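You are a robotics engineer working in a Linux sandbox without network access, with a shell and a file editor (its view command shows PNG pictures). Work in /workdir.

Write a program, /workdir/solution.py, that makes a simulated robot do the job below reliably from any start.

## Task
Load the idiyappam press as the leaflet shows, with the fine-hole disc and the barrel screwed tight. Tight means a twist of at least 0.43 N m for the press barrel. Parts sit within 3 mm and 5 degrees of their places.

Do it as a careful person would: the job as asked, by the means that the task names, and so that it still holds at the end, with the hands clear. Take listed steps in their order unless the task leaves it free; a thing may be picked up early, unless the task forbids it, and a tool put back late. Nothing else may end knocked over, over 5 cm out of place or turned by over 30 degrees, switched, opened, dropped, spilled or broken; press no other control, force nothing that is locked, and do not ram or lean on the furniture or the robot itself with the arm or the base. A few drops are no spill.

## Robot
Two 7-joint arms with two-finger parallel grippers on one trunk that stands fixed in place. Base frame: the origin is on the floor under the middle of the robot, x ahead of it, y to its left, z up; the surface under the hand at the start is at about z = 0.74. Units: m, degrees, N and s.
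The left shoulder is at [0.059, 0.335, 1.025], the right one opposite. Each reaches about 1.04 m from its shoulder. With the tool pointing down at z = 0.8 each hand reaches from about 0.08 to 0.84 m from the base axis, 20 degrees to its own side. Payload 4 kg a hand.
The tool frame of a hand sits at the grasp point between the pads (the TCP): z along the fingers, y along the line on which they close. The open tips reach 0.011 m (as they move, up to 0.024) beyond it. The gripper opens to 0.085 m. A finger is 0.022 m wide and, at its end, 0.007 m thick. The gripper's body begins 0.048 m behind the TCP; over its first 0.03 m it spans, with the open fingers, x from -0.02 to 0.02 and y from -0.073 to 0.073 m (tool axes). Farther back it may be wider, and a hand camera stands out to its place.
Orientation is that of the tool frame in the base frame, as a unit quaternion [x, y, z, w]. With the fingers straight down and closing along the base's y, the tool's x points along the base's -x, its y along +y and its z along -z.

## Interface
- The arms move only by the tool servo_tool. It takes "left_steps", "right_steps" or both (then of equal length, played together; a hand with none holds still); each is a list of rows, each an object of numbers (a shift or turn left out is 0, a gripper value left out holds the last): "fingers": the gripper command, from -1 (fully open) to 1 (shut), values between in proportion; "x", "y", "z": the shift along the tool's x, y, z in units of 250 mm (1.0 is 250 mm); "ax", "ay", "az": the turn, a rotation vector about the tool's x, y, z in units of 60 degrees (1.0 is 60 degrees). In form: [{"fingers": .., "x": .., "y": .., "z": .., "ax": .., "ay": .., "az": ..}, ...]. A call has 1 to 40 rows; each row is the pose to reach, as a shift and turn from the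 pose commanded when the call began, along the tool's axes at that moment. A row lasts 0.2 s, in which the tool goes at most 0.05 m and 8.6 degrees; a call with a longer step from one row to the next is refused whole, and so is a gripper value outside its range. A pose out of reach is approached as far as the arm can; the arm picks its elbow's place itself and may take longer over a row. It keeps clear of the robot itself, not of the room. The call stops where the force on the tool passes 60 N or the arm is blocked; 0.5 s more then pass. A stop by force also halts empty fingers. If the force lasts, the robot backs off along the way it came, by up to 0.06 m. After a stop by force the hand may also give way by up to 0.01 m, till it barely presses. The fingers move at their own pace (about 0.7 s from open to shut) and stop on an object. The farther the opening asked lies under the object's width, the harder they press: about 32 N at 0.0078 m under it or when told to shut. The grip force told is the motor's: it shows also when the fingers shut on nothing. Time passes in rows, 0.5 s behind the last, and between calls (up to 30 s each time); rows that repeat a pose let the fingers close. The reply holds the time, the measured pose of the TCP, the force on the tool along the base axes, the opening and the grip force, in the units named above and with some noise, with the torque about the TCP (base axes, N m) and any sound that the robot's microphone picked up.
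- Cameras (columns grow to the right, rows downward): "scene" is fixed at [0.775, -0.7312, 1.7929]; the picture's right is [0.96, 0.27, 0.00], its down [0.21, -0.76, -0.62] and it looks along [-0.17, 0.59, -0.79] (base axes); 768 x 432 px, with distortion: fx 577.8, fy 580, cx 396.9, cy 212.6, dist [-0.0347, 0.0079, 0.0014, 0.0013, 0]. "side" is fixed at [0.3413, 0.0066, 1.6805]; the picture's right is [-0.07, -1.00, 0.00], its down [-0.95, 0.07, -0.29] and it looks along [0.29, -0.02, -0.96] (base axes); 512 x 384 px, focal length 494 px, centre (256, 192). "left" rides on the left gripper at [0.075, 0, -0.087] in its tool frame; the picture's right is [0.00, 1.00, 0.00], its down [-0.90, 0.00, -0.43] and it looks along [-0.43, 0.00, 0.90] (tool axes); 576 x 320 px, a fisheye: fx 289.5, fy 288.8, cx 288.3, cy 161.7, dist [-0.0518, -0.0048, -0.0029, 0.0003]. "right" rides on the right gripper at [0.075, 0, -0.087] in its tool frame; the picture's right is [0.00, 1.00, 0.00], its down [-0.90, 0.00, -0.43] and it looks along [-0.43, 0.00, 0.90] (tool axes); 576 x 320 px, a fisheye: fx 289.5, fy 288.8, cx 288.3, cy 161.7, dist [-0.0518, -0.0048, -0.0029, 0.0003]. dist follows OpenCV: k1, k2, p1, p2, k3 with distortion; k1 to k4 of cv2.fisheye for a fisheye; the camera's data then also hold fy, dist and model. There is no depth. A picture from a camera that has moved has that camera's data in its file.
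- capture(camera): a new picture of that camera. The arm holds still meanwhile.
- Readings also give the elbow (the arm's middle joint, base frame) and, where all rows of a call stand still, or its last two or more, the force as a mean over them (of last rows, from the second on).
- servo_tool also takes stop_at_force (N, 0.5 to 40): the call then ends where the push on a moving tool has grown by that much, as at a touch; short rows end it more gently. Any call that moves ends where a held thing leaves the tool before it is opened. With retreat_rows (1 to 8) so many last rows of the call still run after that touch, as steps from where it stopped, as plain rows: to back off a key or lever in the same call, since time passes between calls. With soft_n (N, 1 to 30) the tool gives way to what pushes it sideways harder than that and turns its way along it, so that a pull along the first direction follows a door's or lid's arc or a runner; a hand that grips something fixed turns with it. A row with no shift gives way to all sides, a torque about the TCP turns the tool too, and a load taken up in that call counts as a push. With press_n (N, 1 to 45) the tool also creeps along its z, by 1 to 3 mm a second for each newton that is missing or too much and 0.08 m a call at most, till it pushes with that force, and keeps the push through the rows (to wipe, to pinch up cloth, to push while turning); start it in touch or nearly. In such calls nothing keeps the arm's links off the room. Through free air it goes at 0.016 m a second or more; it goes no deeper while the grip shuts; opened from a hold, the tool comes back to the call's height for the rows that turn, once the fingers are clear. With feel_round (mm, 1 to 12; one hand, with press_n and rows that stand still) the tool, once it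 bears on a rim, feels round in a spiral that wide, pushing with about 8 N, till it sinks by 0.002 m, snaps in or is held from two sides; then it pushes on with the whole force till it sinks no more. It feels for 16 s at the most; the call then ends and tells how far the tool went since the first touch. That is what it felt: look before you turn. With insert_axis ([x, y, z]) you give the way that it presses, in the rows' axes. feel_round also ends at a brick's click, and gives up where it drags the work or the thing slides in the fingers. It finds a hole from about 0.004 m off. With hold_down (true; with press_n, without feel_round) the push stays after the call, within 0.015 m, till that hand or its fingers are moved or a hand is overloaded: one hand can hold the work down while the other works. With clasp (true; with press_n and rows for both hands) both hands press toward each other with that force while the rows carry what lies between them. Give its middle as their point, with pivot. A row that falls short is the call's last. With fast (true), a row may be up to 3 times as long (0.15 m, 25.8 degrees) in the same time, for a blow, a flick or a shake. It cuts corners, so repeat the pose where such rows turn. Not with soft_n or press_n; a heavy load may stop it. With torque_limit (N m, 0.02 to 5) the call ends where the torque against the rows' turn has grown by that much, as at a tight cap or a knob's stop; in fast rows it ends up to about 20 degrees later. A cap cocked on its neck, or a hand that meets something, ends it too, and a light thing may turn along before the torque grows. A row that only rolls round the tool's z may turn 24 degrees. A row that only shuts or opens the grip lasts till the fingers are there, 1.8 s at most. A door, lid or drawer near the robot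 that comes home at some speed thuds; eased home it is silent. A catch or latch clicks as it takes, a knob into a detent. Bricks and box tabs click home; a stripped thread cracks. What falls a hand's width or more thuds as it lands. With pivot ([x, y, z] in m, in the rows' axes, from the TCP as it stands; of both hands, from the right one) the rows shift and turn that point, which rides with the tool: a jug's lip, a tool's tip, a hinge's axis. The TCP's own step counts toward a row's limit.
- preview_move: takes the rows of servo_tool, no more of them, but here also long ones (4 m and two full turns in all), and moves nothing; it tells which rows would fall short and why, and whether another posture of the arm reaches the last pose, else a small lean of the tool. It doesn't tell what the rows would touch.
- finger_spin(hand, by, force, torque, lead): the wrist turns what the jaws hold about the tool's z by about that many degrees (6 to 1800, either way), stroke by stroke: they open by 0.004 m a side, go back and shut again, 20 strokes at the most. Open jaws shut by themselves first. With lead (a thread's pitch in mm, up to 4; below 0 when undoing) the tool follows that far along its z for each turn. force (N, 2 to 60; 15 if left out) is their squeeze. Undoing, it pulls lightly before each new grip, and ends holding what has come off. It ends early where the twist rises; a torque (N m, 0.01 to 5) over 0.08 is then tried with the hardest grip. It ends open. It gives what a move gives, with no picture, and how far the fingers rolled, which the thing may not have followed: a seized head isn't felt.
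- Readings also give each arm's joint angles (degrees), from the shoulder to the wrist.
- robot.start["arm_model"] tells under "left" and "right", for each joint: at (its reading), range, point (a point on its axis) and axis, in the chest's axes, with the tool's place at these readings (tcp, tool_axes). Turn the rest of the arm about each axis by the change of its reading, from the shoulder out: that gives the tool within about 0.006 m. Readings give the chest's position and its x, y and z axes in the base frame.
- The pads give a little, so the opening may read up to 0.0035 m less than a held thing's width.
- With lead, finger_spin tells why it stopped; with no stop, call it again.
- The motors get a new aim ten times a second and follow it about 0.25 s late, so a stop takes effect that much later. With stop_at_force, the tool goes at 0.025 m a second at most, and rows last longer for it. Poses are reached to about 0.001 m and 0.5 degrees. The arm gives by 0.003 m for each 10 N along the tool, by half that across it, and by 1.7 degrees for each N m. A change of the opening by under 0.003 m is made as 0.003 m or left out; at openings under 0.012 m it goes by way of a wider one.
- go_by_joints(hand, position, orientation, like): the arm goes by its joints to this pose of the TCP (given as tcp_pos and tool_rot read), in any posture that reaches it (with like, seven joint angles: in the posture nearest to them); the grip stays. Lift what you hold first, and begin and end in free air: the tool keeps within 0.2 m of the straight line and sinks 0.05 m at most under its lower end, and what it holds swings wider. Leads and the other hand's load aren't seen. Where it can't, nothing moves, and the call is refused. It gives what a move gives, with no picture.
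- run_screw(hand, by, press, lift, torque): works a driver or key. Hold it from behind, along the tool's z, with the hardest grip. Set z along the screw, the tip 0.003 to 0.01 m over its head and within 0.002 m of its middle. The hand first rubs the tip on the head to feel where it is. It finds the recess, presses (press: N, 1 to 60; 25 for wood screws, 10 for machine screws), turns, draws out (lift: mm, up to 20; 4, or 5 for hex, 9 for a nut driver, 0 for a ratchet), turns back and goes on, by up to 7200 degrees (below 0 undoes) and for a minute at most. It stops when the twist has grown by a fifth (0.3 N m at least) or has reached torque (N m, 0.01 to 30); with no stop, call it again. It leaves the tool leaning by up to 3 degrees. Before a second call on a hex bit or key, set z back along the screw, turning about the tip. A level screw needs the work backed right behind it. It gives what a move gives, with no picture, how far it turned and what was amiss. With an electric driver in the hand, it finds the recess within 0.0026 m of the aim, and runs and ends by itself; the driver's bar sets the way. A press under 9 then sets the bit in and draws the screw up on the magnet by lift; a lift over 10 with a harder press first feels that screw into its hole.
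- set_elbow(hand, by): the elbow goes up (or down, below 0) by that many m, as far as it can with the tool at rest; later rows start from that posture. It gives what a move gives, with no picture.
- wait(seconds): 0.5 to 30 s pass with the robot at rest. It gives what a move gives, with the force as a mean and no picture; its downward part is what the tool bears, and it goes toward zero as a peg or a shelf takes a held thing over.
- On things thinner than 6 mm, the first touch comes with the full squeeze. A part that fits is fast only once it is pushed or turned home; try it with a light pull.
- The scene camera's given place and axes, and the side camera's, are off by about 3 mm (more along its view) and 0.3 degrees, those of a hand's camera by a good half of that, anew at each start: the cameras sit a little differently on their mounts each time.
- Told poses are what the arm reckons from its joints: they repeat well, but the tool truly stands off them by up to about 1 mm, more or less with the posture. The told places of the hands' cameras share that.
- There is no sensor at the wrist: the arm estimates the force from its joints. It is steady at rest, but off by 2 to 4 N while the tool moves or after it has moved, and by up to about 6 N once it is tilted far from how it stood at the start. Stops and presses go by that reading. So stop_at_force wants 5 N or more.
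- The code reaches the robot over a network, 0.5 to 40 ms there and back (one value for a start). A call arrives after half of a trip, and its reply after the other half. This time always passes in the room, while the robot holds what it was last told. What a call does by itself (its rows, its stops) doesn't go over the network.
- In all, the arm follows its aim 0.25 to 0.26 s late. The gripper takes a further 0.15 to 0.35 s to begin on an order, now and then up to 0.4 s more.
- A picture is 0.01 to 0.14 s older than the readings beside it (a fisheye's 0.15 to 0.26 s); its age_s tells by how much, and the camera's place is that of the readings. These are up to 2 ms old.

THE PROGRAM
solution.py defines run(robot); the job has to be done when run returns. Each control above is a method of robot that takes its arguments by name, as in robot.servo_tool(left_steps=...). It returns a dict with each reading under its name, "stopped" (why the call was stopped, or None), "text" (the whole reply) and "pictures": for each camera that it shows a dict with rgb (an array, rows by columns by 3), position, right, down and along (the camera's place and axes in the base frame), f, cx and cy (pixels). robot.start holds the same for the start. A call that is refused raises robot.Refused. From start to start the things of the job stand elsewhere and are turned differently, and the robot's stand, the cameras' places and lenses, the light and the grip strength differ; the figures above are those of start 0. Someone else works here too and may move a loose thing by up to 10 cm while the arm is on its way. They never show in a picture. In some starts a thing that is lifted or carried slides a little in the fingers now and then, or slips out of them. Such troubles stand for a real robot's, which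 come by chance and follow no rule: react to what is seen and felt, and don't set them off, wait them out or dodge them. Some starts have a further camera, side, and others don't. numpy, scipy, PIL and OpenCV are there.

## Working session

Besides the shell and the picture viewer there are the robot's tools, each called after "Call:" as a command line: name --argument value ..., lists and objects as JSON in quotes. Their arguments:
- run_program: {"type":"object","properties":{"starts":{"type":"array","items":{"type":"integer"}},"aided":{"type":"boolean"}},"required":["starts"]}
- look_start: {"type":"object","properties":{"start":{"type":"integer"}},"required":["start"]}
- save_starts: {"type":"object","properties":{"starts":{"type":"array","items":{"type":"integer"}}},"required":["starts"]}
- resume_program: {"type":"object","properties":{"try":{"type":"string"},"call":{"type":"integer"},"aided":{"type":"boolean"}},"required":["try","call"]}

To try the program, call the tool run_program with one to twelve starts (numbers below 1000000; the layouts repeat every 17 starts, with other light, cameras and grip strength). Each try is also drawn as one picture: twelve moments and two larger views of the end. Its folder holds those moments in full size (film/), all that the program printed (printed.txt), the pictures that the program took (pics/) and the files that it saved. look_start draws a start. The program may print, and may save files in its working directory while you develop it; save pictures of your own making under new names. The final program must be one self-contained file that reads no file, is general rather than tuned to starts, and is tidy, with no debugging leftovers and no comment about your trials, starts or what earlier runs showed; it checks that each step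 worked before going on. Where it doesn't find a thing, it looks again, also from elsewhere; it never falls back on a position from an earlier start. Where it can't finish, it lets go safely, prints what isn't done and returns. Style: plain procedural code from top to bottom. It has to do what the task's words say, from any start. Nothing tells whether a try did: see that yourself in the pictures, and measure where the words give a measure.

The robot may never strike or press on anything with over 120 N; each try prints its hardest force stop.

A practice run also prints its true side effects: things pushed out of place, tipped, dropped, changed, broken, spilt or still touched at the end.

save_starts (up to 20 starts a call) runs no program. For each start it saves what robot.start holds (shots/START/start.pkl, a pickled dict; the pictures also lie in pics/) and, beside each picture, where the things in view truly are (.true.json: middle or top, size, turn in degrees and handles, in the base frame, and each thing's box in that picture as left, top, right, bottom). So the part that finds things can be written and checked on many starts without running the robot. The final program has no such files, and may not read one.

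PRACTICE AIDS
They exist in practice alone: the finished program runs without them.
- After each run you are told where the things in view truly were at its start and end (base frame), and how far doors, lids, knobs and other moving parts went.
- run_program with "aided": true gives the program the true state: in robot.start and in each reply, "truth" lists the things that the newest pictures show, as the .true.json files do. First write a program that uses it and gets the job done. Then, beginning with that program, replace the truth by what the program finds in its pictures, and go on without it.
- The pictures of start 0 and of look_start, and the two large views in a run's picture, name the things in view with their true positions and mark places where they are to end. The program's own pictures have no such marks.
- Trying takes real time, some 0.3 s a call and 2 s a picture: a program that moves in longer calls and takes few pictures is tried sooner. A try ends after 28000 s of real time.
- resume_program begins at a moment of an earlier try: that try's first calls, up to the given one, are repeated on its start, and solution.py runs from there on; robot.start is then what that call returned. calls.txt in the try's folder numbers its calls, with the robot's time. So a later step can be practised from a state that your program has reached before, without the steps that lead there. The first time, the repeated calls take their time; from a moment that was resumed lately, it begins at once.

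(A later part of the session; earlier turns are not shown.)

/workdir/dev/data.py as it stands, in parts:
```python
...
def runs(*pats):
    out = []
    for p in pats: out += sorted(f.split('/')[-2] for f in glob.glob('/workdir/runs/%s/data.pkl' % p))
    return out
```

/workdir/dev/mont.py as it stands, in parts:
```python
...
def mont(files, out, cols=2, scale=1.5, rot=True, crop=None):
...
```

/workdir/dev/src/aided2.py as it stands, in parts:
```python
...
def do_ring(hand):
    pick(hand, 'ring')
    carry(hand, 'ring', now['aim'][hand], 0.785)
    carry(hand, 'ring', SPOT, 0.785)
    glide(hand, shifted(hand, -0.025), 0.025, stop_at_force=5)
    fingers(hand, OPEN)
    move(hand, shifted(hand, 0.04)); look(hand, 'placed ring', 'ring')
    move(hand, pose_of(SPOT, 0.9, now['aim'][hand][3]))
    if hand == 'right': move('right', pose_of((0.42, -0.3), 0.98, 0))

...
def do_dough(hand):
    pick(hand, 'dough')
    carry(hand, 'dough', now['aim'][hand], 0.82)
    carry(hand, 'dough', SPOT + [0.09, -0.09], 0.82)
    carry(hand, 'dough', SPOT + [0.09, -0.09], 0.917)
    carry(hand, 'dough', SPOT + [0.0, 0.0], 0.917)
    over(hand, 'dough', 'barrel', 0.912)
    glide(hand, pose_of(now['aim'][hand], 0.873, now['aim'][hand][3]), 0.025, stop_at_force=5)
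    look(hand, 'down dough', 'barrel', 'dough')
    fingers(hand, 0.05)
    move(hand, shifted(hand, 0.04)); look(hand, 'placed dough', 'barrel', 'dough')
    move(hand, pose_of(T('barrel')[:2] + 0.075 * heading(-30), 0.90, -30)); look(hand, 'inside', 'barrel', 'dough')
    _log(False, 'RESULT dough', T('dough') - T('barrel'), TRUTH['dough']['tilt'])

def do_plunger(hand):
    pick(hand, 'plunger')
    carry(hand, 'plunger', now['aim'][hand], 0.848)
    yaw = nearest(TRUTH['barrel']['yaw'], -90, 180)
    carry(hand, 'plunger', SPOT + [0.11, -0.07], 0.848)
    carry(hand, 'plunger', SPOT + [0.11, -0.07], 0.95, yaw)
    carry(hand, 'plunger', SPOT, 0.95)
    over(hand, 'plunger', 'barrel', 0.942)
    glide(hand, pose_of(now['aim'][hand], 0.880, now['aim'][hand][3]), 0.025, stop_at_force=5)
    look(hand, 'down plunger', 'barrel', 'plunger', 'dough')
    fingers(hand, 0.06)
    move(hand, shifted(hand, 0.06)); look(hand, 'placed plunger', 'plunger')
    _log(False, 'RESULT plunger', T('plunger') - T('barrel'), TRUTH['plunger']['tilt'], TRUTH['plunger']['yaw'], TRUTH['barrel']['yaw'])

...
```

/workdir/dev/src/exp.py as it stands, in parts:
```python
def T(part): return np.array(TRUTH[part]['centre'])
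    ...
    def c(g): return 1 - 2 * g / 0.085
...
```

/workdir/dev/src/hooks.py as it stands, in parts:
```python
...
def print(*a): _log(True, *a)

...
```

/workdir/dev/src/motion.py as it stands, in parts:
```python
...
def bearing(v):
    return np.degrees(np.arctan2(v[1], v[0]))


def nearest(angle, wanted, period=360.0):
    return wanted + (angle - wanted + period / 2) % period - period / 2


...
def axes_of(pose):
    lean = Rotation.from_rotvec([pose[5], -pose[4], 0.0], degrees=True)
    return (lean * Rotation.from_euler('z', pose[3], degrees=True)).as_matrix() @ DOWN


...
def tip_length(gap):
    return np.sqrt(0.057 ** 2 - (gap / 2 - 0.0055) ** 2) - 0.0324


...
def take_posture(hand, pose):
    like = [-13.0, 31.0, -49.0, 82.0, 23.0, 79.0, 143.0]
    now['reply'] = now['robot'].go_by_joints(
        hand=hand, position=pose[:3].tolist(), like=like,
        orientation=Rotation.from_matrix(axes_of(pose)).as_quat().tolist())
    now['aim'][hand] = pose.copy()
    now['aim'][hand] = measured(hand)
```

View /workdir/v/a.png

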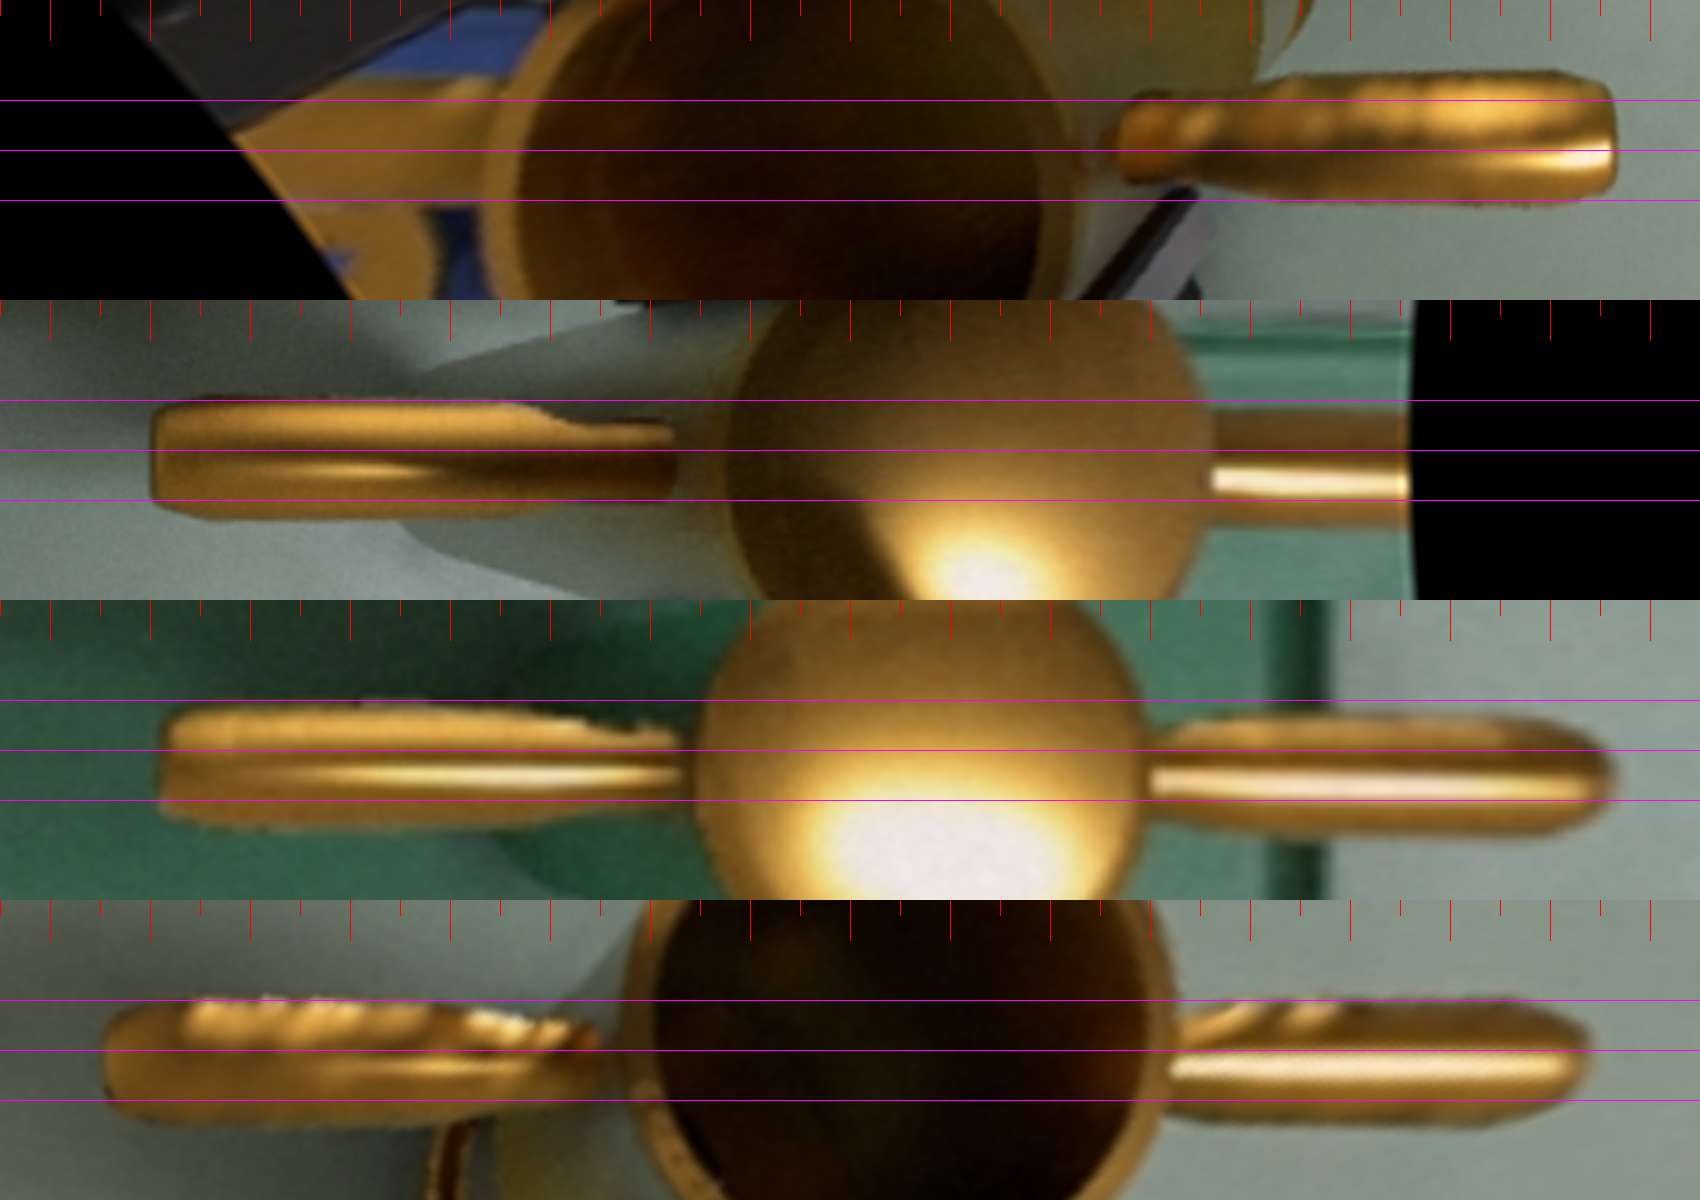

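View /workdir/v/b.png

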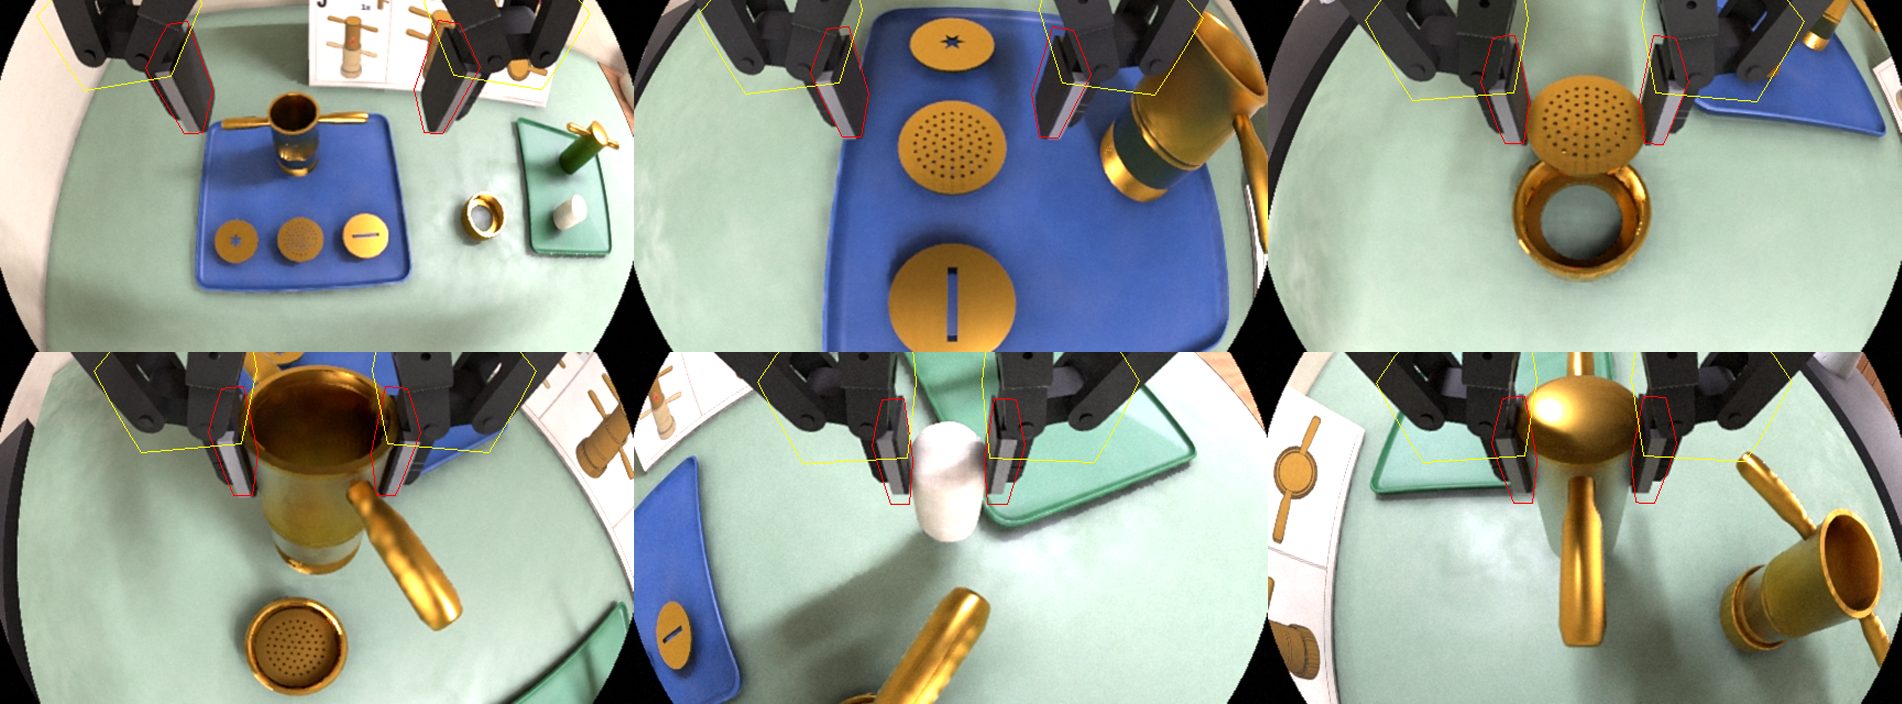

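```bash
cd /workdir/dev; cat > src/vision.py <<'E'

TABLE = 0.74
UP = np.array([0.0, 0.0, 1.0])
SHAPE = {
    'ring': dict(radius=0.0295, height=0.022, bore=0.0255, hole=0.019),
    'disc': dict(radius=0.0245, height=0.002),
    'barrel': dict(radius=0.025, height=0.095, bore=0.022, handle=(0.0365, 0.0745, 0.0063)),
    'dough': dict(radius=0.019, height=0.050),
    'plunger': dict(radius=0.021, height=0.102, handle=(0.040, 0.0725, 0.006)),
}


def unit(v):
    return v / (np.linalg.norm(v, axis=-1, keepdims=True) + 1e-12)


def turned(yaw):
    return Rotation.from_rotvec(np.multiply.outer(yaw, UP), degrees=True).as_matrix()


def project(picture, points):
    x, y, z = np.moveaxis((points - picture['position']) @ picture['axes'], -1, 0)
    radius = np.hypot(x, y) + 1e-12
    angle = np.arctan2(radius, z)
    scale = angle * np.polyval(np.r_[picture['dist'][::-1], 1.0], angle ** 2) / radius
    return picture['f'] * x * scale + picture['cx'], picture['fy'] * y * scale + picture['cy']


def colours_at(picture, points):
    u, v = project(picture, points)
    u, v = (w.reshape(-1, w.shape[-1]).astype(np.float32) for w in (u, v))
    rows = [cv2.remap(picture['colours'], u[i:i + 30000], v[i:i + 30000], cv2.INTER_LINEAR,
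                      borderMode=cv2.BORDER_REPLICATE) for i in range(0, len(u), 30000)]
    return np.concatenate(rows).reshape(points.shape[:-1] + (4,))


def prepare(picture, table_colour, tool, gap):
    log = np.log(cv2.GaussianBlur(picture['rgb'] * (128 / table_colour), (0, 0), 0.7) + 15)
    red, green, blue = np.moveaxis(log, -1, 0)
    clear = np.zeros(red.shape, np.uint8)
    cv2.circle(clear, (int(picture['cx']), int(picture['cy'])), 280, 1, -1)
    clear[:2] = clear[-2:] = 0
    tip = tip_length(gap)
    for side in (-1, 1):
        for x, y, z in (((-0.011, 0.011), (0.0, 0.009), (-0.05, 0.0)), ((-0.018, 0.018), (0.002, 0.04), (-0.09, -0.047))):
            box = np.array([[a, side * (gap / 2 + b), tip + c] for a in x for b in y for c in z])
            corners = np.stack(project(picture, tool[:3] + box @ axes_of(tool).T), -1)
            cv2.fillConvexPoly(clear, cv2.convexHull(corners.round().astype(np.int32)), 0)
    picture['colours'] = np.dstack([red - blue, 2 * (red + blue) - 4 * green, log.mean(-1), clear]).astype(np.float32)
    return picture


def circle_edges(radius, z, side, count):
    angle = np.arange(count) * 2 * np.pi / count
    radial = np.stack([np.cos(angle), np.sin(angle), 0 * angle], -1)
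    return radius * radial + z * UP, np.cross(UP, radial), radial + side * UP, radial


def cylinder_edges(radius, low, high, eye, count, along):
    edges = []
    for z, side in ((high, 1), (low, -1)):
        points, tangent, outward, radial = circle_edges(radius, z, side, count)
        faces_seen = (eye @ radial.T > radius) * 1 + (side * (eye[..., 2:] - z) > 0)
        edges.append((points, tangent, outward, faces_seen))
    distance = np.hypot(eye[..., :1], eye[..., 1:2])
    for side in (-1, 1):
        angle = np.arctan2(eye[..., 1:2], eye[..., :1]) + side * np.arccos(np.minimum(1, radius / distance))
        radial = np.stack([np.cos(angle), np.sin(angle), 0 * angle], -1)
        points = radius * radial + np.multiply.outer(np.linspace(low, high, along + 2)[1:-1], UP)
        edges.append((points, UP, radial, (distance > radius) * np.ones(along, int)))
    return edges


def outline(part, centre, axes, eye, handles=True):
    shape = SHAPE[part]
    top = shape['height'] / 2
    local_eye = np.einsum('...j,...jk->...k', eye - centre, axes)
    edges = cylinder_edges(shape['radius'], -top, top, local_eye, 48, int(shape['height'] / 0.006))
    if 'bore' in shape:
        edges.append(circle_edges(shape['bore'], top, 1, 48)[:3] + (np.full(48, 2),))
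    if 'handle' in shape and handles:
        height, length, radius = shape['handle']
        for side in (-1, 1):
            frame = np.array([[0.0, side, 0], [0, 0, 1], [side, 0, 0]])
            rod = cylinder_edges(radius, length - 0.034, length - 0.003, (local_eye - height * UP) @ frame.T, 8, 10)
            edges += [(p @ frame + height * UP, t @ frame, o @ frame, kind) for p, t, o, kind in rod[2:]]
    lead = local_eye.shape[:-1]
    points, tangent, outward = (np.concatenate([np.broadcast_to(edge[i], lead + (edge[3].shape[-1], 3)) for edge in edges], -2)
                                @ np.swapaxes(axes, -1, -2) for i in range(3))
    kind = np.concatenate([np.broadcast_to(edge[3], lead + edge[3].shape[-1:]) for edge in edges], -1)
    points = points + centre[..., None, :]
    across = unit(np.cross(tangent, points - eye))
    return points, across * np.sign(np.sum(across * outward, -1, keepdims=True)), kind


def edge_strength(picture, part, points, across, kind, offsets):
    pixel = np.linalg.norm(points - picture['position'], axis=-1, keepdims=True) / picture['f']
    values = colours_at(picture, points[..., None, :] + (across * pixel)[..., None, :] * offsets[:, None])
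    step = values[..., :-1, :] - values[..., 1:, :]
    return step[..., 1 if part == 'dough' else 0], step[..., 2], values[..., 3].min(-1), pixel[..., 0]


def fit(picture, part, centre, axes, slack, widths=(5, 4, 3, 2, 1.5, 1.2, 1.2), full=False):
    offsets = np.arange(-12, 12.1, 0.5)
    places = (offsets[1:] + offsets[:-1]) / 2
    moved = np.zeros(6)
    start_centre, start_axes = centre, axes
    for width in widths:
        points, across, kind = outline(part, centre, axes, picture['position'])
        colour, light, clear, pixel = edge_strength(picture, part, points, across, kind, offsets)
        strength = 2 * np.hypot(np.where(kind[:, None] == 1, np.maximum(colour, 0), 0.5 * colour), 0.7 * light)
        near = strength ** 2 * np.exp(-0.5 * (places / width) ** 2)
        found = near @ places / (near.sum(1) + 1e-9)
        peak = np.sqrt(near.max(1))
        weight = peak ** 2 / (peak ** 2 + 0.08 ** 2) * np.choose(kind, [0, 1, 0.5])
        weight *= cv2.remap(picture['colours'][..., 3].copy(), *(w[None].astype(np.float32) for w in project(picture, points)), cv2.INTER_NEAREST)[0]
        weight /= 1 + (found / (0.5 * width)) ** 2
        lever = np.hstack([across, np.radians(np.cross(points - centre, across))]) / pixel[:, None] @ slack
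        free = np.linalg.lstsq(slack, moved, rcond=None)[0]
        change = np.linalg.solve((lever.T * weight) @ lever + np.eye(len(free)), (lever.T * weight) @ found - free)
        moved = moved + slack @ change
        centre = start_centre + moved[:3]
        axes = Rotation.from_rotvec(moved[3:], degrees=True).as_matrix() @ start_axes
    quality = weight[kind == 1].mean()
    if full: return centre, axes, quality, dict(points=points, across=across, kind=kind, found=found, weight=weight, pixel=pixel)
    return centre, axes, quality
E
cat > vis.py <<'E'
import numpy as np, cv2, data, mont, cam
np.set_printoptions(suppress=True, precision=2, linewidth=220)
exec(open('/workdir/dev/src/motion.py').read()); exec(open('/workdir/dev/src/vision.py').read())
def table_colour(d):
    X,Y=np.meshgrid(np.linspace(.44,.48,8),np.linspace(-.1,.1,20)+d['pose'][1])
    uv=cam.project(d,np.stack([X,Y,X*0+.74],-1)).reshape(-1,2).round().astype(int)
    ok=(uv[:,0]>=0)&(uv[:,0]<576)&(uv[:,1]>=0)&(uv[:,1]<320)
    return np.median(d['rgb'][uv[ok,1],uv[ok,0]],0)
def load(r, mounts=None):
    D=data.load(r); T={D[k]['hand']:table_colour(D[k]) for k in (0,1)}
    for i,d in enumerate(D):
        d['axes']=np.stack([d['right'],d['down'],d['along']],1); d['i']=i; d['T']=T.get(d['hand'],T[D[0]['hand']])
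        if mounts is not None and (r,d['hand']) in mounts:
            m=mounts[r,d['hand']]; A=axes_of(d['pose'])
            d['position']=d['position']+A@m[:3]
            if len(m)>3: d['axes']=Rotation.from_rotvec(A@m[3:],degrees=True).as_matrix()@d['axes']
    return D
def prep(d):
    if 'colours' not in d: prepare(d,d['T'],d['pose'],d['gap'])
    return d
def draw(d,part,centre,axes,info=None,half=110,sc=3,text=''):
    u,v=project(d,centre); x0,y0=int(u-half),int(v-half)
    M=np.array([[sc,0,-x0*sc+sc/2-.5],[0,sc,-y0*sc+sc/2-.5]],float)
    im=cv2.warpAffine(d['rgb'][:,:,::-1].copy(),M,(2*half*sc,2*half*sc),flags=cv2.INTER_CUBIC)
    P,A,K=outline(part,centre,axes,d['position'])
    u,v=project(d,P)
    for j in range(len(P)):
        if K[j]==0: continue
        col=(0,0,255) if K[j]==1 else (255,0,255)
        if info is not None and info['weight'][j]<0.25: col=(255,255,0)
        cv2.circle(im,(int(round(u[j]*sc+M[0,2])),int(round(v[j]*sc+M[1,2]))),1,col,-1)
    im=im[::-1,::-1].copy(); cv2.putText(im,text,(4,16),0,0.5,(0,0,255),1)
    return im
def slack(x=0,y=0,z=0,ax=0,ay=0,az=0,frame=np.eye(3)):
    s=np.array([x,y,z,ax,ay,az],float); S=np.kron(np.eye(2),frame)*s
    return S[:,s>0]
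E
cat > e1.py <<'E'
from vis import *
import time
ims=[]
D=load('018_start7')
for i,part in ((2,'ring'),(3,'ring'),(17,'ring'),(10,'disc'),(14,'disc'),(19,'barrel'),(23,'barrel'),(27,'barrel'),(30,'dough'),(34,'dough'),(42,'plunger'),(46,'plunger')):
    d=prep(D[i]); t=d['all_truth'][part]; c=np.array(t['centre'])
    t0=time.time()
    c2,A,q,info=fit(d,part,c,turned(t['yaw']),slack(.01,.01,.01,0,0,5 if part in('barrel','plunger') else 0),full=True)
    print(i,d['tag'],part,'err tool',axes_of(d['pose']).T@(c2-c)*1000,'yaw',round(nearest(bearing(A[:2,0])-t['yaw'],0,180),1),'q %.2f'%q,'%.3fs'%(time.time()-t0))
    ims.append(draw(d,part,c2,A,info,half=80 if part in('ring','disc','dough') else 120,sc=3 if part in('ring','disc','dough') else 2,text=d['tag']))
mont.mont(ims,'../v/a.png',4,1.0,False)
E
python e1.py
```

```text
2 high ring ring err tool [-7.04  0.77 16.16] yaw 0.0 q 0.53 0.011s
3 hover ring ring err tool [-4.95  0.85  6.33] yaw 0.0 q 0.62 0.010s
17 placed disc ring err tool [-0.93 -1.71  6.9 ] yaw 0.0 q 0.67 0.010s
10 hover disc disc err tool [ 1.99 -1.01  0.56] yaw 0.0 q 0.94 0.008s
14 held disc disc err tool [ 1.66 -1.22  1.55] yaw 0.0 q 0.54 0.008s
19 hover barrel barrel err tool [ 1.43 -0.47  1.02] yaw -0.4 q 0.55 0.013s
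23 held barrel barrel err tool [ 1.46 -0.98 -0.3 ] yaw -1.0 q 0.38 0.014s
27 stroke barrel err tool [ 1.7   0.09 -0.05] yaw -0.2 q 0.56 0.014s
30 hover dough dough err tool [-6.15  0.56  7.27] yaw 0.0 q 0.58 0.008s
34 held dough dough err tool [-9.59  1.82  9.88] yaw 0.0 q 0.26 0.009s
42 hover plunger plunger err tool [-1.47  1.11  0.52] yaw 0.5 q 0.58 0.012s
46 held plunger plunger err tool [-1.56  1.36  0.79] yaw 0.6 q 0.39 0.012s
```

View /workdir/v/a.png

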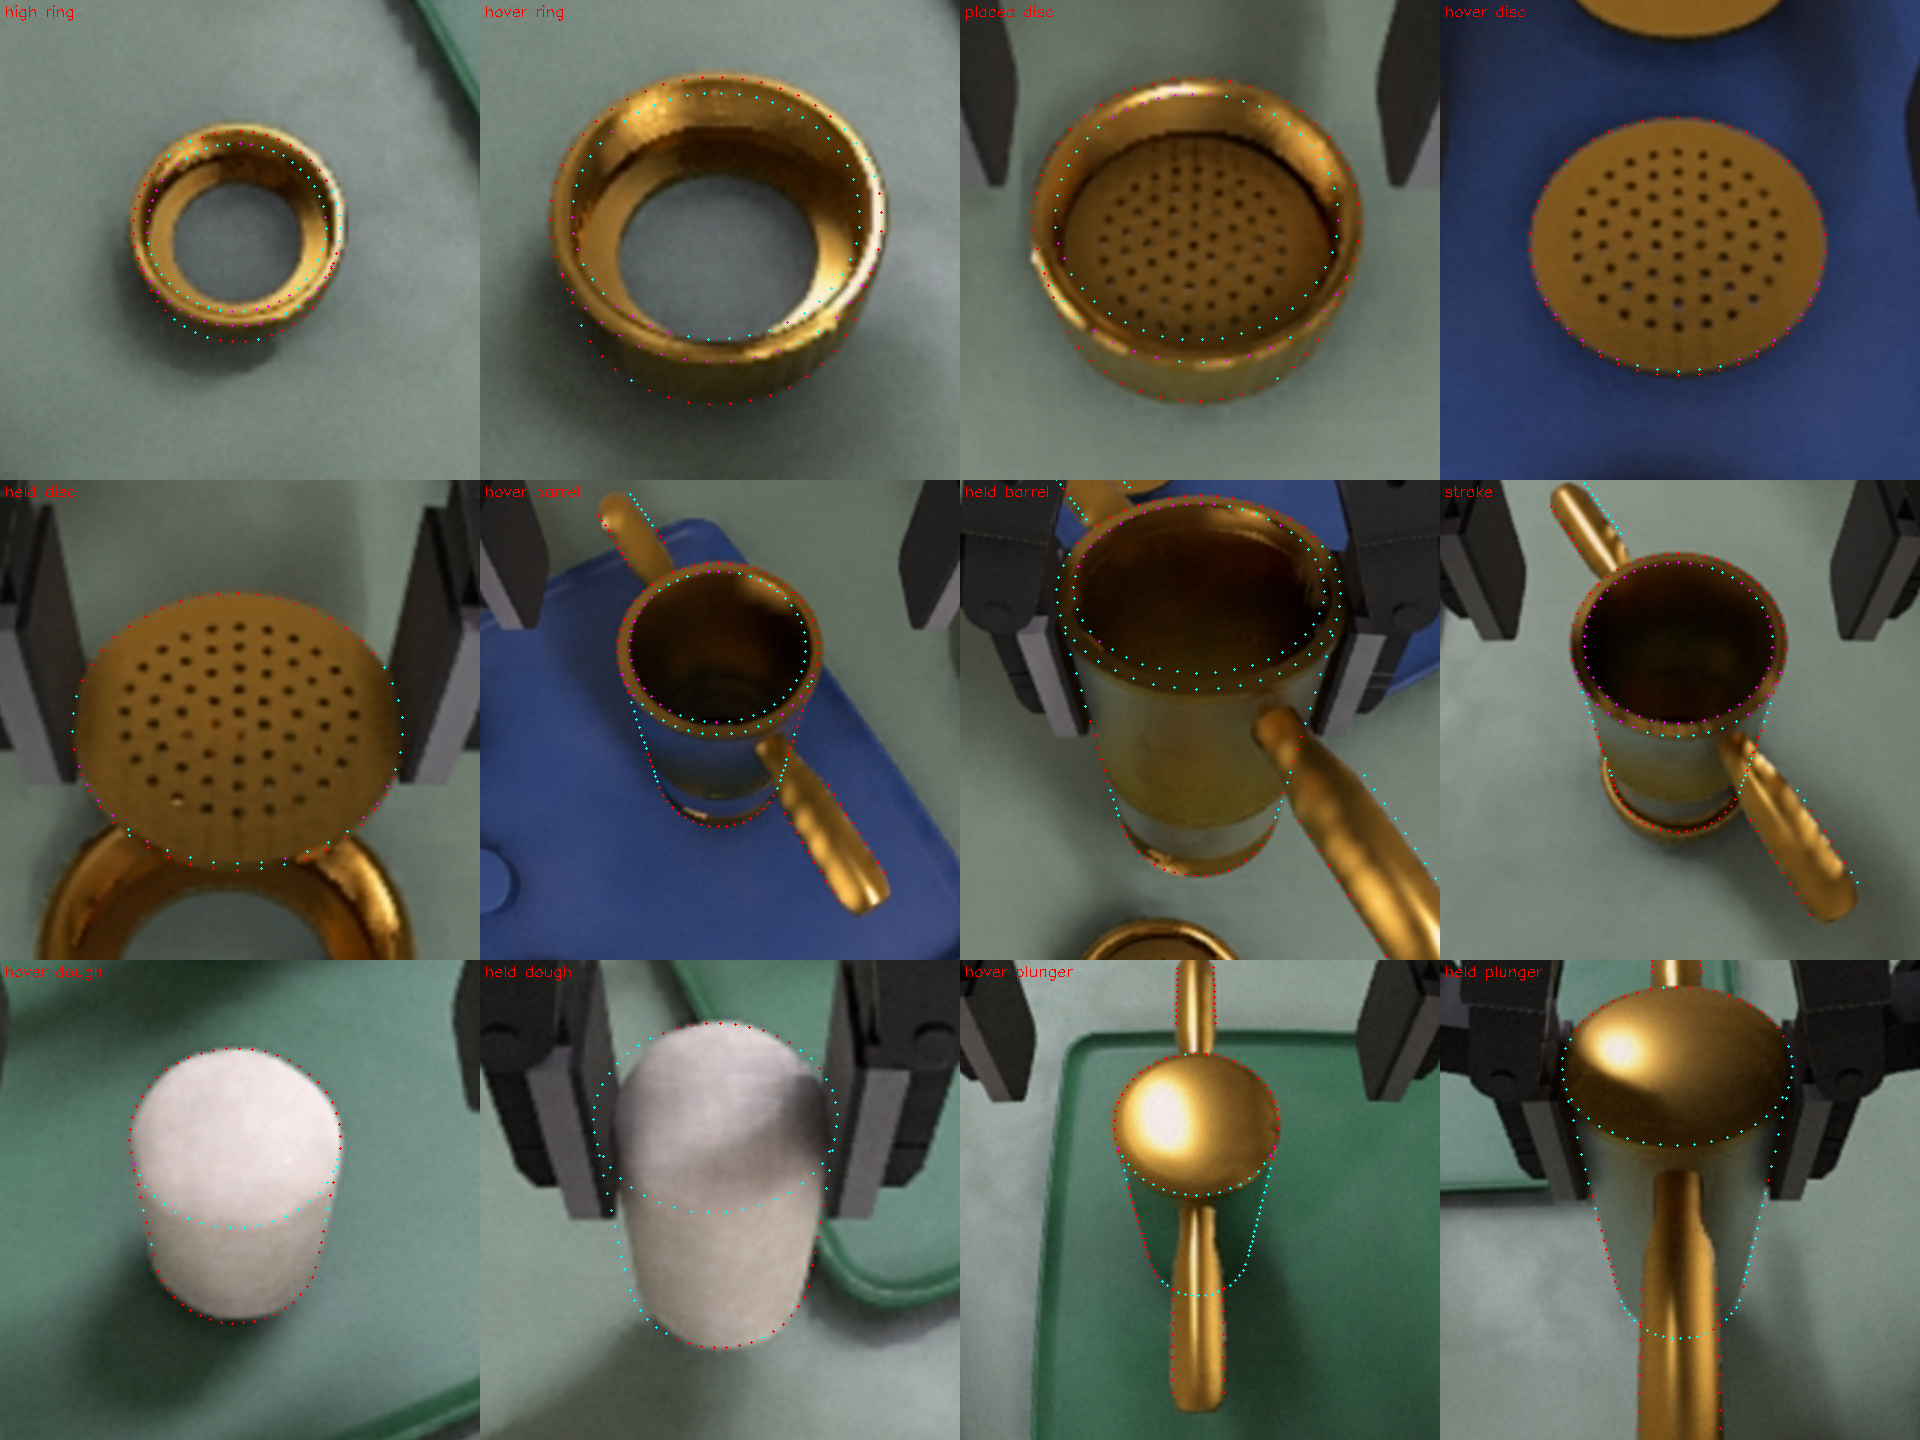

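```bash
cd /workdir/dev; python - <<'E'
s=open('src/vision.py').read()
a=s.index("SHAPE = {"); b=s.index("def unit")
s=s[:a]+'''SHAPE = {
    'ring': dict(height=0.022, top=(0.0285, 0.0105), side=0.029, foot=(0.0285, -0.0105), bore=0.0255),
    'disc': dict(height=0.002, top=(0.0245, 0.001), side=0.0245, foot=(0.0245, -0.001)),
    'barrel': dict(height=0.095, top=(0.025, 0.0475), side=0.0245, foot=(0.025, -0.0475), bore=0.022, handle=(0.035, 0.0062)),
    'dough': dict(height=0.052, top=(0.018, 0.024), side=0.0185, foot=(0.018, -0.024)),
    'plunger': dict(height=0.102, top=(0.021, 0.051), side=0.021, foot=(0.021, -0.051), handle=(0.040, 0.006)),
}


'''+s[b:]
s=s.replace('''def cylinder_edges(radius, low, high, eye, count, along):
    edges = []
    for z, side in ((high, 1), (low, -1)):
        points, tangent, outward, radial = circle_edges(radius, z, side, count)
        faces_seen = (eye @ radial.T > radius) * 1 + (side * (eye[..., 2:] - z) > 0)
        edges.append((points, tangent, outward, faces_seen))
''','''def end_edge(radius, z, side, eye):
    points, tangent, outward, radial = circle_edges(radius, z, side, 48)
    faces_seen = (eye @ radial.T > radius) * 1 + (side * (eye[..., 2:] - z) > 0)
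    return points, tangent, outward, faces_seen


def side_edges(radius, low, high, eye, along):
    edges = []
''')
a=s.index("    top = shape['height'] / 2"); b=s.index("    lead = local_eye")
s=s[:a]+'''    local_eye = np.einsum('...j,...jk->...k', eye - centre, axes)
    edges = [end_edge(*shape['top'], 1, local_eye), end_edge(*shape['foot'], -1, local_eye)]
    edges += side_edges(shape['side'], shape['foot'][1], shape['top'][1], local_eye, int(shape['height'] / 0.0061))
    if 'bore' in shape:
        edges.append(circle_edges(shape['bore'], shape['top'][1], 1, 48)[:3] + (np.full(48, 2),))
    if 'handle' in shape and handles:
        height, radius = shape['handle']
        for side in (-1, 1):
            frame = np.array([[0.0, side, 0], [0, 0, 1], [side, 0, 0]])
            rod = side_edges(radius, 0.04, 0.069, (local_eye - height * UP) @ frame.T, 10)
            edges += [(p @ frame + height * UP, t @ frame, o @ frame, kind) for p, t, o, kind in rod]
'''+s[b:]
open('src/vision.py','w').write(s)
E
cat > dims.py <<'E'
from vis import *
import copy, pickle, sys
R=[r for r in data.runs('013*','014*','017*','018*') if r!='018_start10']
def items(D):
    for d in D:
        w=d['tag'].split()
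        if d['tag']=='survey': parts=list(SHAPE)
        elif w[0] in('high','hover','grasp') : parts=[w[1]]
        elif w[0] in('shut','held') and w[1]!='dough': parts=[w[1]]
        elif d['tag'] in('placed ring','placed disc'): parts=['ring']
        elif d['tag'] in('stroke','placed dough'): parts=['barrel']
        elif d['tag']=='placed plunger': parts=['plunger']
        else: parts=[]
        for p in parts:
            t=d['truth'].get(p)
            if t and t['tilt']==0 and np.linalg.norm(np.array(t['centre'][:2])-d['pose'][:2])<0.2: yield d,p,t
params=[]
for p,s in SHAPE.items():
    for k in s:
        if k=='height': continue
        if isinstance(s[k],tuple): s[k]=list(s[k]); params+=[(p,k,0),(p,k,1)]
        else: params.append((p,k,None))
def bump(q,e):
    p,k,j=q
    if j is None: SHAPE[p][k]+=e
    else: SHAPE[p][k][j]+=e
keys=[(r,h) for r in R for h in('left','right')]
mounts={k:np.zeros(6) for k in keys}
shape0=np.zeros(len(params))
for it in range(3):
    n=len(params)+6*len(keys); H=np.zeros((n,n)); g=np.zeros(n)
    for r in R:
        D=load(r,mounts)
        for d,p,t in items(D):
            prep(d); c=np.array(t['centre']); A=turned(t['yaw']); hd='handle' in SHAPE[p]
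            c2,A2,q,I=fit(d,p,c,A,slack(.003,.003,.001,0,0,1 if hd else 0),widths=(4,3,2,1.5,1.2,1.2,1.2) if it==0 else (2,1.5,1.2,1.2,1.2),full=True)
            if q<0.25: continue
            P,X,px=I['points'],I['across'],I['pixel']; w=I['weight']*0.5
            P0=outline(p,c2,A2,d['position'])[0]
            y=I['found']*1.3+np.sum(X*(c2-c),1)/px+(np.cross(P-c2,X)@Rotation.from_matrix(A2@A.T).as_rotvec())/px
            cols=[];idx=[]
            for j,qq in enumerate(params):
                if qq[0]!=p: continue
                bump(qq,1e-4); P1=outline(p,c2,A2,d['position'])[0]; bump(qq,-1e-4)
                cols.append(np.sum((P1-P0)*X,1)/1e-4/px*1e-3); idx.append(j)
            T=axes_of(d['pose']); k0=len(params)+6*keys.index((r,d['hand']))
            for j in range(3): cols.append(-X@T[:,j]/px*1e-3); idx.append(k0+j)
            for j in range(3): cols.append(-np.radians(np.cross(P-d['position'],X)@T[:,j])/px); idx.append(k0+3+j)
            J=np.array(cols).T*np.sqrt(w)[:,None]; y=y*np.sqrt(w)
            N=np.hstack([X*0.5e-3,np.radians(np.cross(P-c2,X))*[.2,.2,.4]])/px[:,None]*np.sqrt(w)[:,None]
            K=np.linalg.inv(N.T@N+np.eye(6))
            H[np.ix_(idx,idx)]+=J.T@J-J.T@N@K@N.T@J; g[idx]+=J.T@y-J.T@N@K@N.T@y
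    pri=np.r_[np.full(len(params),1/2**2),np.tile([1/2**2]*3+[1/.2**2]*3,len(keys))]
    cur=np.r_[shape0*0,np.concatenate([mounts[k]*[1e3,1e3,1e3,1,1,1] for k in keys])]
    x=np.linalg.solve(H+np.diag(pri),g-pri*cur)
    for j,qq in enumerate(params): bump(qq,x[j]*1e-3)
    for j,k in enumerate(keys): mounts[k]=mounts[k]+x[len(params)+6*j:][:6]*[1e-3,1e-3,1e-3,1,1,1]
    print(it,'step',np.abs(x[:len(params)]).max())
for p,s in SHAPE.items(): print(p,{k:np.round(np.array(v)*1000,2).tolist() for k,v in s.items()})
M=np.array([mounts[k]*[1e3,1e3,1e3,1,1,1] for k in keys])
for r in R: print(r,M[keys.index((r,'left'))],M[keys.index((r,'right'))])
print(M.mean(0),M.std(0))
pickle.dump(mounts,open('mounts.pkl','wb'))
E
time python dims.py
```

```text
0 step 2.9580447564031593
1 step 1.5269532732733746
2 step 0.8394164047593671
ring {'height': 22.0, 'top': [28.13, 11.39], 'side': 28.43, 'foot': [28.21, -8.97], 'bore': 25.32}
disc {'height': 2.0, 'top': [24.38, 2.72], 'side': 24.5, 'foot': [24.08, 1.29]}
barrel {'height': 95.0, 'top': [25.43, 48.4], 'side': 24.77, 'foot': [25.32, -42.88], 'bore': 22.4, 'handle': [35.18, 5.89]}
dough {'height': 52.0, 'top': [18.11, 24.5], 'side': 18.71, 'foot': [18.81, -19.3]}
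plunger {'height': 102.0, 'top': [21.37, 50.46], 'side': 20.68, 'foot': [20.98, -47.92], 'handle': [39.15, 5.96]}
013_start0 [-0.4   1.06 -0.24  0.04 -0.09 -0.02] [ 0.68  1.93 -0.19 -0.07  0.05 -0.05]
014_start0 [-0.24  1.27 -0.16  0.09 -0.11 -0.03] [ 0.34  1.22 -0.28 -0.08  0.04 -0.11]
017_start1 [-1.18 -1.21 -0.1  -0.21  0.12 -0.22] [-3.72 -0.34  0.42 -0.15 -0.08  0.01]
017_start10 [-1.72  1.04  2.62  0.01 -0.14 -0.05] [ 1.96  0.6  -6.05 -0.12  0.04  0.16]
017_start14 [-1.39 -3.37 -0.4  -0.1  -0.01 -0.21] [-2.78  2.85  3.06 -0.18 -0.02  0.12]
017_start2 [-1.16  3.12 -2.3   0.05  0.08 -0.11] [ 0.74 -0.45  1.6  -0.15 -0.31 -0.31]
017_start3 [-1.25 -1.26 -0.22 -0.17 -0.09 -0.1 ] [-2.61  2.08  2.23 -0.05  0.08  0.06]
017_start4 [-1.83 -3.05  0.21 -0.32 -0.11 -0.54] [ 0.97 -0.42  1.34 -0.23 -0.17 -0.02]
018_start11 [-2.44 -0.96  1.75 -0.12 -0.21 -0.25] [-1.17  1.2   0.98 -0.2  -0.29 -0.04]
018_start12 [ 0.79 -1.19  0.8  -0.   -0.16 -0.1 ] [-2.53  0.59  3.21 -0.23  0.15 -0.05]
018_start13 [-1.75 -0.69 -0.68 -0.13 -0.05 -0.29] [-2.22  0.39  1.35  0.18  0.2   0.  ]
018_start15 [-0.95  0.2  -1.13 -0.02  0.06  0.01] [-1.95 -0.83  3.86 -0.22 -0.17  0.09]
018_start16 [-2.39  0.64 -1.3  -0.03  0.04 -0.14] [ 1.79  0.15 -2.49 -0.21 -0.39 -0.19]
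018_start21 [-0.15  0.69 -1.99  0.08 -0.04 -0.15] [-1.33  0.83 -0.2   0.23 -0.13  0.2 ]
018_start5 [ 1.59  0.91 -1.14  0.26 -0.41  0.1 ] [-0.21  1.06  0.51 -0.01  0.11  0.09]
018_start6 [-0.73 -1.27  0.48 -0.09 -0.14 -0.23] [-1.56  1.16  1.91 -0.07  0.17 -0.24]
018_start7 [-2.94  1.46 -0.85  0.05  0.07 -0.08] [ 1.28 -0.82 -0.52 -0.05  0.21  0.28]
018_start8 [-1.44 -2.46  1.5  -0.11 -0.48  0.01] [-0.64  3.37  2.97 -0.06 -0.25  0.12]
018_start9 [ 0.8  -2.59 -4.14  0.04 -0.29 -0.14] [-1.23 -0.2   0.14  0.04 -0.16  0.11]
[-0.87  0.18  0.17 -0.06 -0.08 -0.06] [1.42 1.57 1.97 0.13 0.17 0.16]
real	1m5.265s
user	1m4.807s
sys	0m0.524s
```

```bash
cd /workdir/dev; python - <<'E'
s=open('dims.py').read()
s=s.replace("keys=[(r,h)","params=[q for q in params if not(q[0]=='disc' and (q[2]==1 or q[1]=='side')) and not (q[1]=='top' and q[2]==1 and q[0] in('barrel','plunger'))]\nkeys=[(r,h)")
s=s.replace("for it in range(3):","for it in range(6):")
s=s.replace("cur=np.r_[shape0*0,","cur=np.r_[shape0,").replace("    for j,qq in enumerate(params): bump(qq,x[j]*1e-3)","    for j,qq in enumerate(params): bump(qq,x[j]*1e-3); shape0[j]+=x[j]")
s=s.replace("np.full(len(params),1/2**2)","np.full(len(params),1/.3**2)")
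s=s.replace("for r in R: print(r,M","for r in R[:4]: print(r,M")
open('dims.py','w').write(s)
E
time python dims.py
```

```text
0 step 1.1930535230900465
1 step 0.3481215445804705
2 step 0.17836755438254737
3 step 0.07835542685270984
4 step 0.053228027214902884
5 step 0.03879772965809504
ring {'height': 22.0, 'top': [28.28, 10.69], 'side': 28.45, 'foot': [28.29, -9.75], 'bore': 25.43}
disc {'height': 2.0, 'top': [24.63, 1.0], 'side': 24.5, 'foot': [24.08, -1.0]}
barrel {'height': 95.0, 'top': [25.56, 47.5], 'side': 25.02, 'foot': [25.1, -45.7], 'bore': 22.52, 'handle': [34.07, 5.87]}
dough {'height': 52.0, 'top': [18.2, 24.13], 'side': 18.8, 'foot': [18.15, -22.42]}
plunger {'height': 102.0, 'top': [21.33, 51.0], 'side': 20.65, 'foot': [20.45, -50.28], 'handle': [39.56, 5.94]}
013_start0 [-0.07  1.12  0.11  0.04 -0.07  0.02] [ 1.04  2.01 -0.95 -0.07  0.07 -0.06]
014_start0 [ 0.08  1.35  0.18  0.1  -0.08  0.01] [ 0.73  1.22 -0.46 -0.08  0.   -0.12]
017_start1 [-0.73 -1.18  0.44 -0.21  0.12 -0.19] [-3.83 -0.33  0.17 -0.12 -0.01 -0.01]
017_start10 [-1.33  1.05  3.   -0.   -0.12 -0.03] [ 2.12  0.64 -6.49 -0.11  0.1   0.17]
[-0.68  0.2   0.24 -0.06 -0.04 -0.06] [1.47 1.58 1.93 0.13 0.17 0.16]
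real	2m25.499s
user	2m24.855s
sys	0m0.780s
```

```bash
cd /workdir/dev; python - <<'E'
s=open('src/vision.py').read()
a=s.index("SHAPE = {"); b=s.index("def unit")
s=s[:a]+'''SHAPE = {
    'ring': dict(height=0.022, top=(0.0283, 0.0107), side=0.0284, foot=(0.0283, -0.0098), bore=0.0254),
    'disc': dict(height=0.002, top=(0.0245, 0.001), side=0.0245, foot=(0.0242, -0.001)),
    'barrel': dict(height=0.095, top=(0.0255, 0.0475), side=0.025, foot=(0.025, -0.046), bore=0.0225, handle=(0.034, 0.0059)),
    'dough': dict(height=0.052, top=(0.0182, 0.024), side=0.0188, foot=(0.0182, -0.023)),
    'plunger': dict(height=0.102, top=(0.0213, 0.051), side=0.0207, foot=(0.0205, -0.0505), handle=(0.0396, 0.0059)),
}


'''+s[b:]
s+='''

def match(pictures, part, centres, axes, handles=True):
    total, count = np.zeros(len(centres)), np.zeros(len(centres))
    for picture in pictures:
        points, across, kind = outline(part, centres, axes, picture['position'], handles)
        colour, light, clear, pixel = edge_strength(picture, part, points, across, kind, np.array([-2.2, 2.2]))
        counted = (kind == 1) * (clear > 0.5)
        if 'handle' in SHAPE[part]:
            counted[:, :48] = clear[:, :48] > 0.5
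        total += np.sum(counted * np.clip(colour[..., 0] / 0.4, -0.5, 1), 1) / np.sum(kind == 1, 1)
        count += np.sum(counted, 1) / np.sum(kind == 1, 1)
    return total / np.maximum(count, 0.8)


def search(pictures, part, z, low, high, step=0.003):
    grid = np.stack(np.meshgrid(np.arange(low[0], high[0], step), np.arange(low[1], high[1], step), [z]), -1).reshape(-1, 3)
    radius, top = SHAPE[part]['top']
    rim = grid[:, None] + circle_edges(0.9 * radius, top, 1, 12)[0]
    likely = np.zeros(len(grid), bool)
    for picture in pictures:
        values = colours_at(picture, rim)
        likely |= np.sum((values[..., 1 if part == 'dough' else 0] > 0.3) * (values[..., 3] > 0.5), 1) >= 7
    grid = grid[likely]
    found = []
    if not len(grid): return found
    score = match(pictures, part, grid, np.eye(3), handles=False)
    for _ in range(8):
        centre = grid[score.argmax()]
        score[np.linalg.norm(grid - centre, axis=1) < 0.012] = -1
        axes = turned(np.arange(0, 180, 3) if 'handle' in SHAPE[part] else np.zeros(1))
        scores = match(pictures, part, np.tile(centre, (len(axes), 1)), axes)
        found.append((scores.max(), centre, axes[scores.argmax()]))
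    return sorted(found, key=lambda item: -item[0]), len(grid)
'''
open('src/vision.py','w').write(s)
E
cat > e2.py <<'E'
from vis import *
import time
for r in data.runs('014*','017*','018*'):
    D=load(r); P=[prep(D[0]),prep(D[1])]; out=r[4:].ljust(8); t0=time.time()
    for part in SHAPE:
        t=D[1]['all_truth'][part]; c=np.array(t['centre'])
        F,n=search(P,part,c[2],(0.33,-0.45),(0.9,0.45))
        good=[f for f in F if np.linalg.norm(f[1]-c)<0.008]
        others=[np.array(D[1]['all_truth'][k]['centre']) for k in ('star disc','slot disc')] if part=='disc' else []
        bad=[f for f in F if min(np.linalg.norm(f[1]-o) for o in others+[c])>0.015]
        out+=' | %s %4d %.2f/%.2f'%(part[:2],n,good[0][0] if good else -1,bad[0][0] if bad else -1)
        if 'handle' in SHAPE[part] and good: out+=' %3.0f'%nearest(bearing(good[0][2][:2,0])-t['yaw'],0,180)
    print(out,'%.1fs'%(time.time()-t0))
E
python e2.py
```

```text
start0   | ri 2506 1.00/0.79 | di 3003 1.00/0.80 | ba 1609 0.87/0.65   2 | do 9291 0.86/0.56 | pl 1933 0.67/0.61   1 3.7s
start1   | ri 2199 0.97/0.59 | di 2841 1.00/0.68 | ba  954 0.84/0.51  -1 | do 11618 0.80/0.58 | pl 1200 0.62/0.73   0 3.8s
start10  | ri 1561 0.99/0.84 | di 2042 1.00/0.88 | ba  880 0.88/0.57   2 | do 8176 0.96/0.64 | pl 1189 0.56/0.67  -5 3.0s
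start14  | ri 1701 1.00/0.76 | di 1983 1.00/0.85 | ba 2933 0.81/0.61   1 | do 8821 0.90/0.58 | pl 3405 0.71/0.75   3 3.3s
start2   | ri 2672 0.99/0.94 | di 3130 1.00/0.69 | ba 1578 0.85/0.59   1 | do 10470 0.85/0.58 | pl 1823 0.68/0.72  -1 3.1s
start3   | ri 1904 1.00/0.61 | di 2229 1.00/0.68 | ba 1213 0.87/0.63   1 | do 9170 0.76/0.50 | pl 1382 0.64/0.71   2 2.5s
start4   | ri 2618 0.99/0.84 | di 3072 1.00/0.77 | ba 1433 0.89/0.60   2 | do 10248 0.88/0.56 | pl 1684 0.68/0.67  -2 2.8s
start10  | ri 1492 0.97/0.86 | di 1970 1.00/0.86 | ba  832 0.86/0.59   2 | do 8165 0.96/0.63 | pl 1124 0.56/0.67  -5 2.3s
start11  | ri 2072 1.00/0.69 | di 2440 1.00/0.61 | ba 1259 0.89/0.61   2 | do 9295 0.81/0.55 | pl 1443 0.67/0.61  -1 2.8s
start12  | ri 2237 1.00/0.62 | di 2635 1.00/0.80 | ba 1159 0.85/0.54   1 | do 9906 0.86/0.53 | pl 1454 0.61/0.59  -1 2.7s
start13  | ri 2633 0.97/0.95 | di 3139 1.00/0.85 | ba 1291 0.88/0.61   1 | do 10092 0.89/0.49 | pl 1554 0.67/0.72   0 2.8s
start15  | ri 1551 1.00/0.75 | di 1868 1.00/0.83 | ba 3003 0.84/0.68   2 | do 8134 0.86/0.55 | pl 3476 0.57/0.80   0 3.0s
start16  | ri 2591 0.87/0.93 | di 3179 1.00/0.71 | ba 1521 0.85/0.60   0 | do 11099 0.87/0.60 | pl 1804 0.68/0.63   0 2.9s
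start21  | ri 2501 0.99/0.89 | di 2942 1.00/0.74 | ba 1405 0.88/0.61   2 | do 9815 0.81/0.56 | pl 1718 0.66/0.82   1 2.9s
start5   | ri 2277 0.97/0.81 | di 2741 1.00/0.96 | ba 1468 0.89/0.59   1 | do 9180 0.80/0.53 | pl 1787 0.55/0.66   1 2.7s
start6   | ri 1524 1.00/0.79 | di 1974 1.00/0.83 | ba  803 0.87/0.63   3 | do 7831 0.93/0.62 | pl 1102 0.73/0.65  -3 2.1s
start7   | ri 2322 0.95/0.74 | di 2914 1.00/0.74 | ba 1041 0.86/0.62   0 | do 11213 0.87/0.53 | pl 1255 0.70/0.68   1 3.6s
start8   | ri 2287 1.00/0.66 | di 2624 1.00/0.74 | ba 1402 0.78/0.65   1 | do 9891 0.85/0.53 | pl 1601 0.74/0.55   1 3.5s
start9   | ri 2917 1.00/0.89 | di 3357 1.00/0.80 | ba 2265 0.85/0.57   2 | do 9592 0.91/0.53 | pl 2498 -1.00/0.69 3.7s
```

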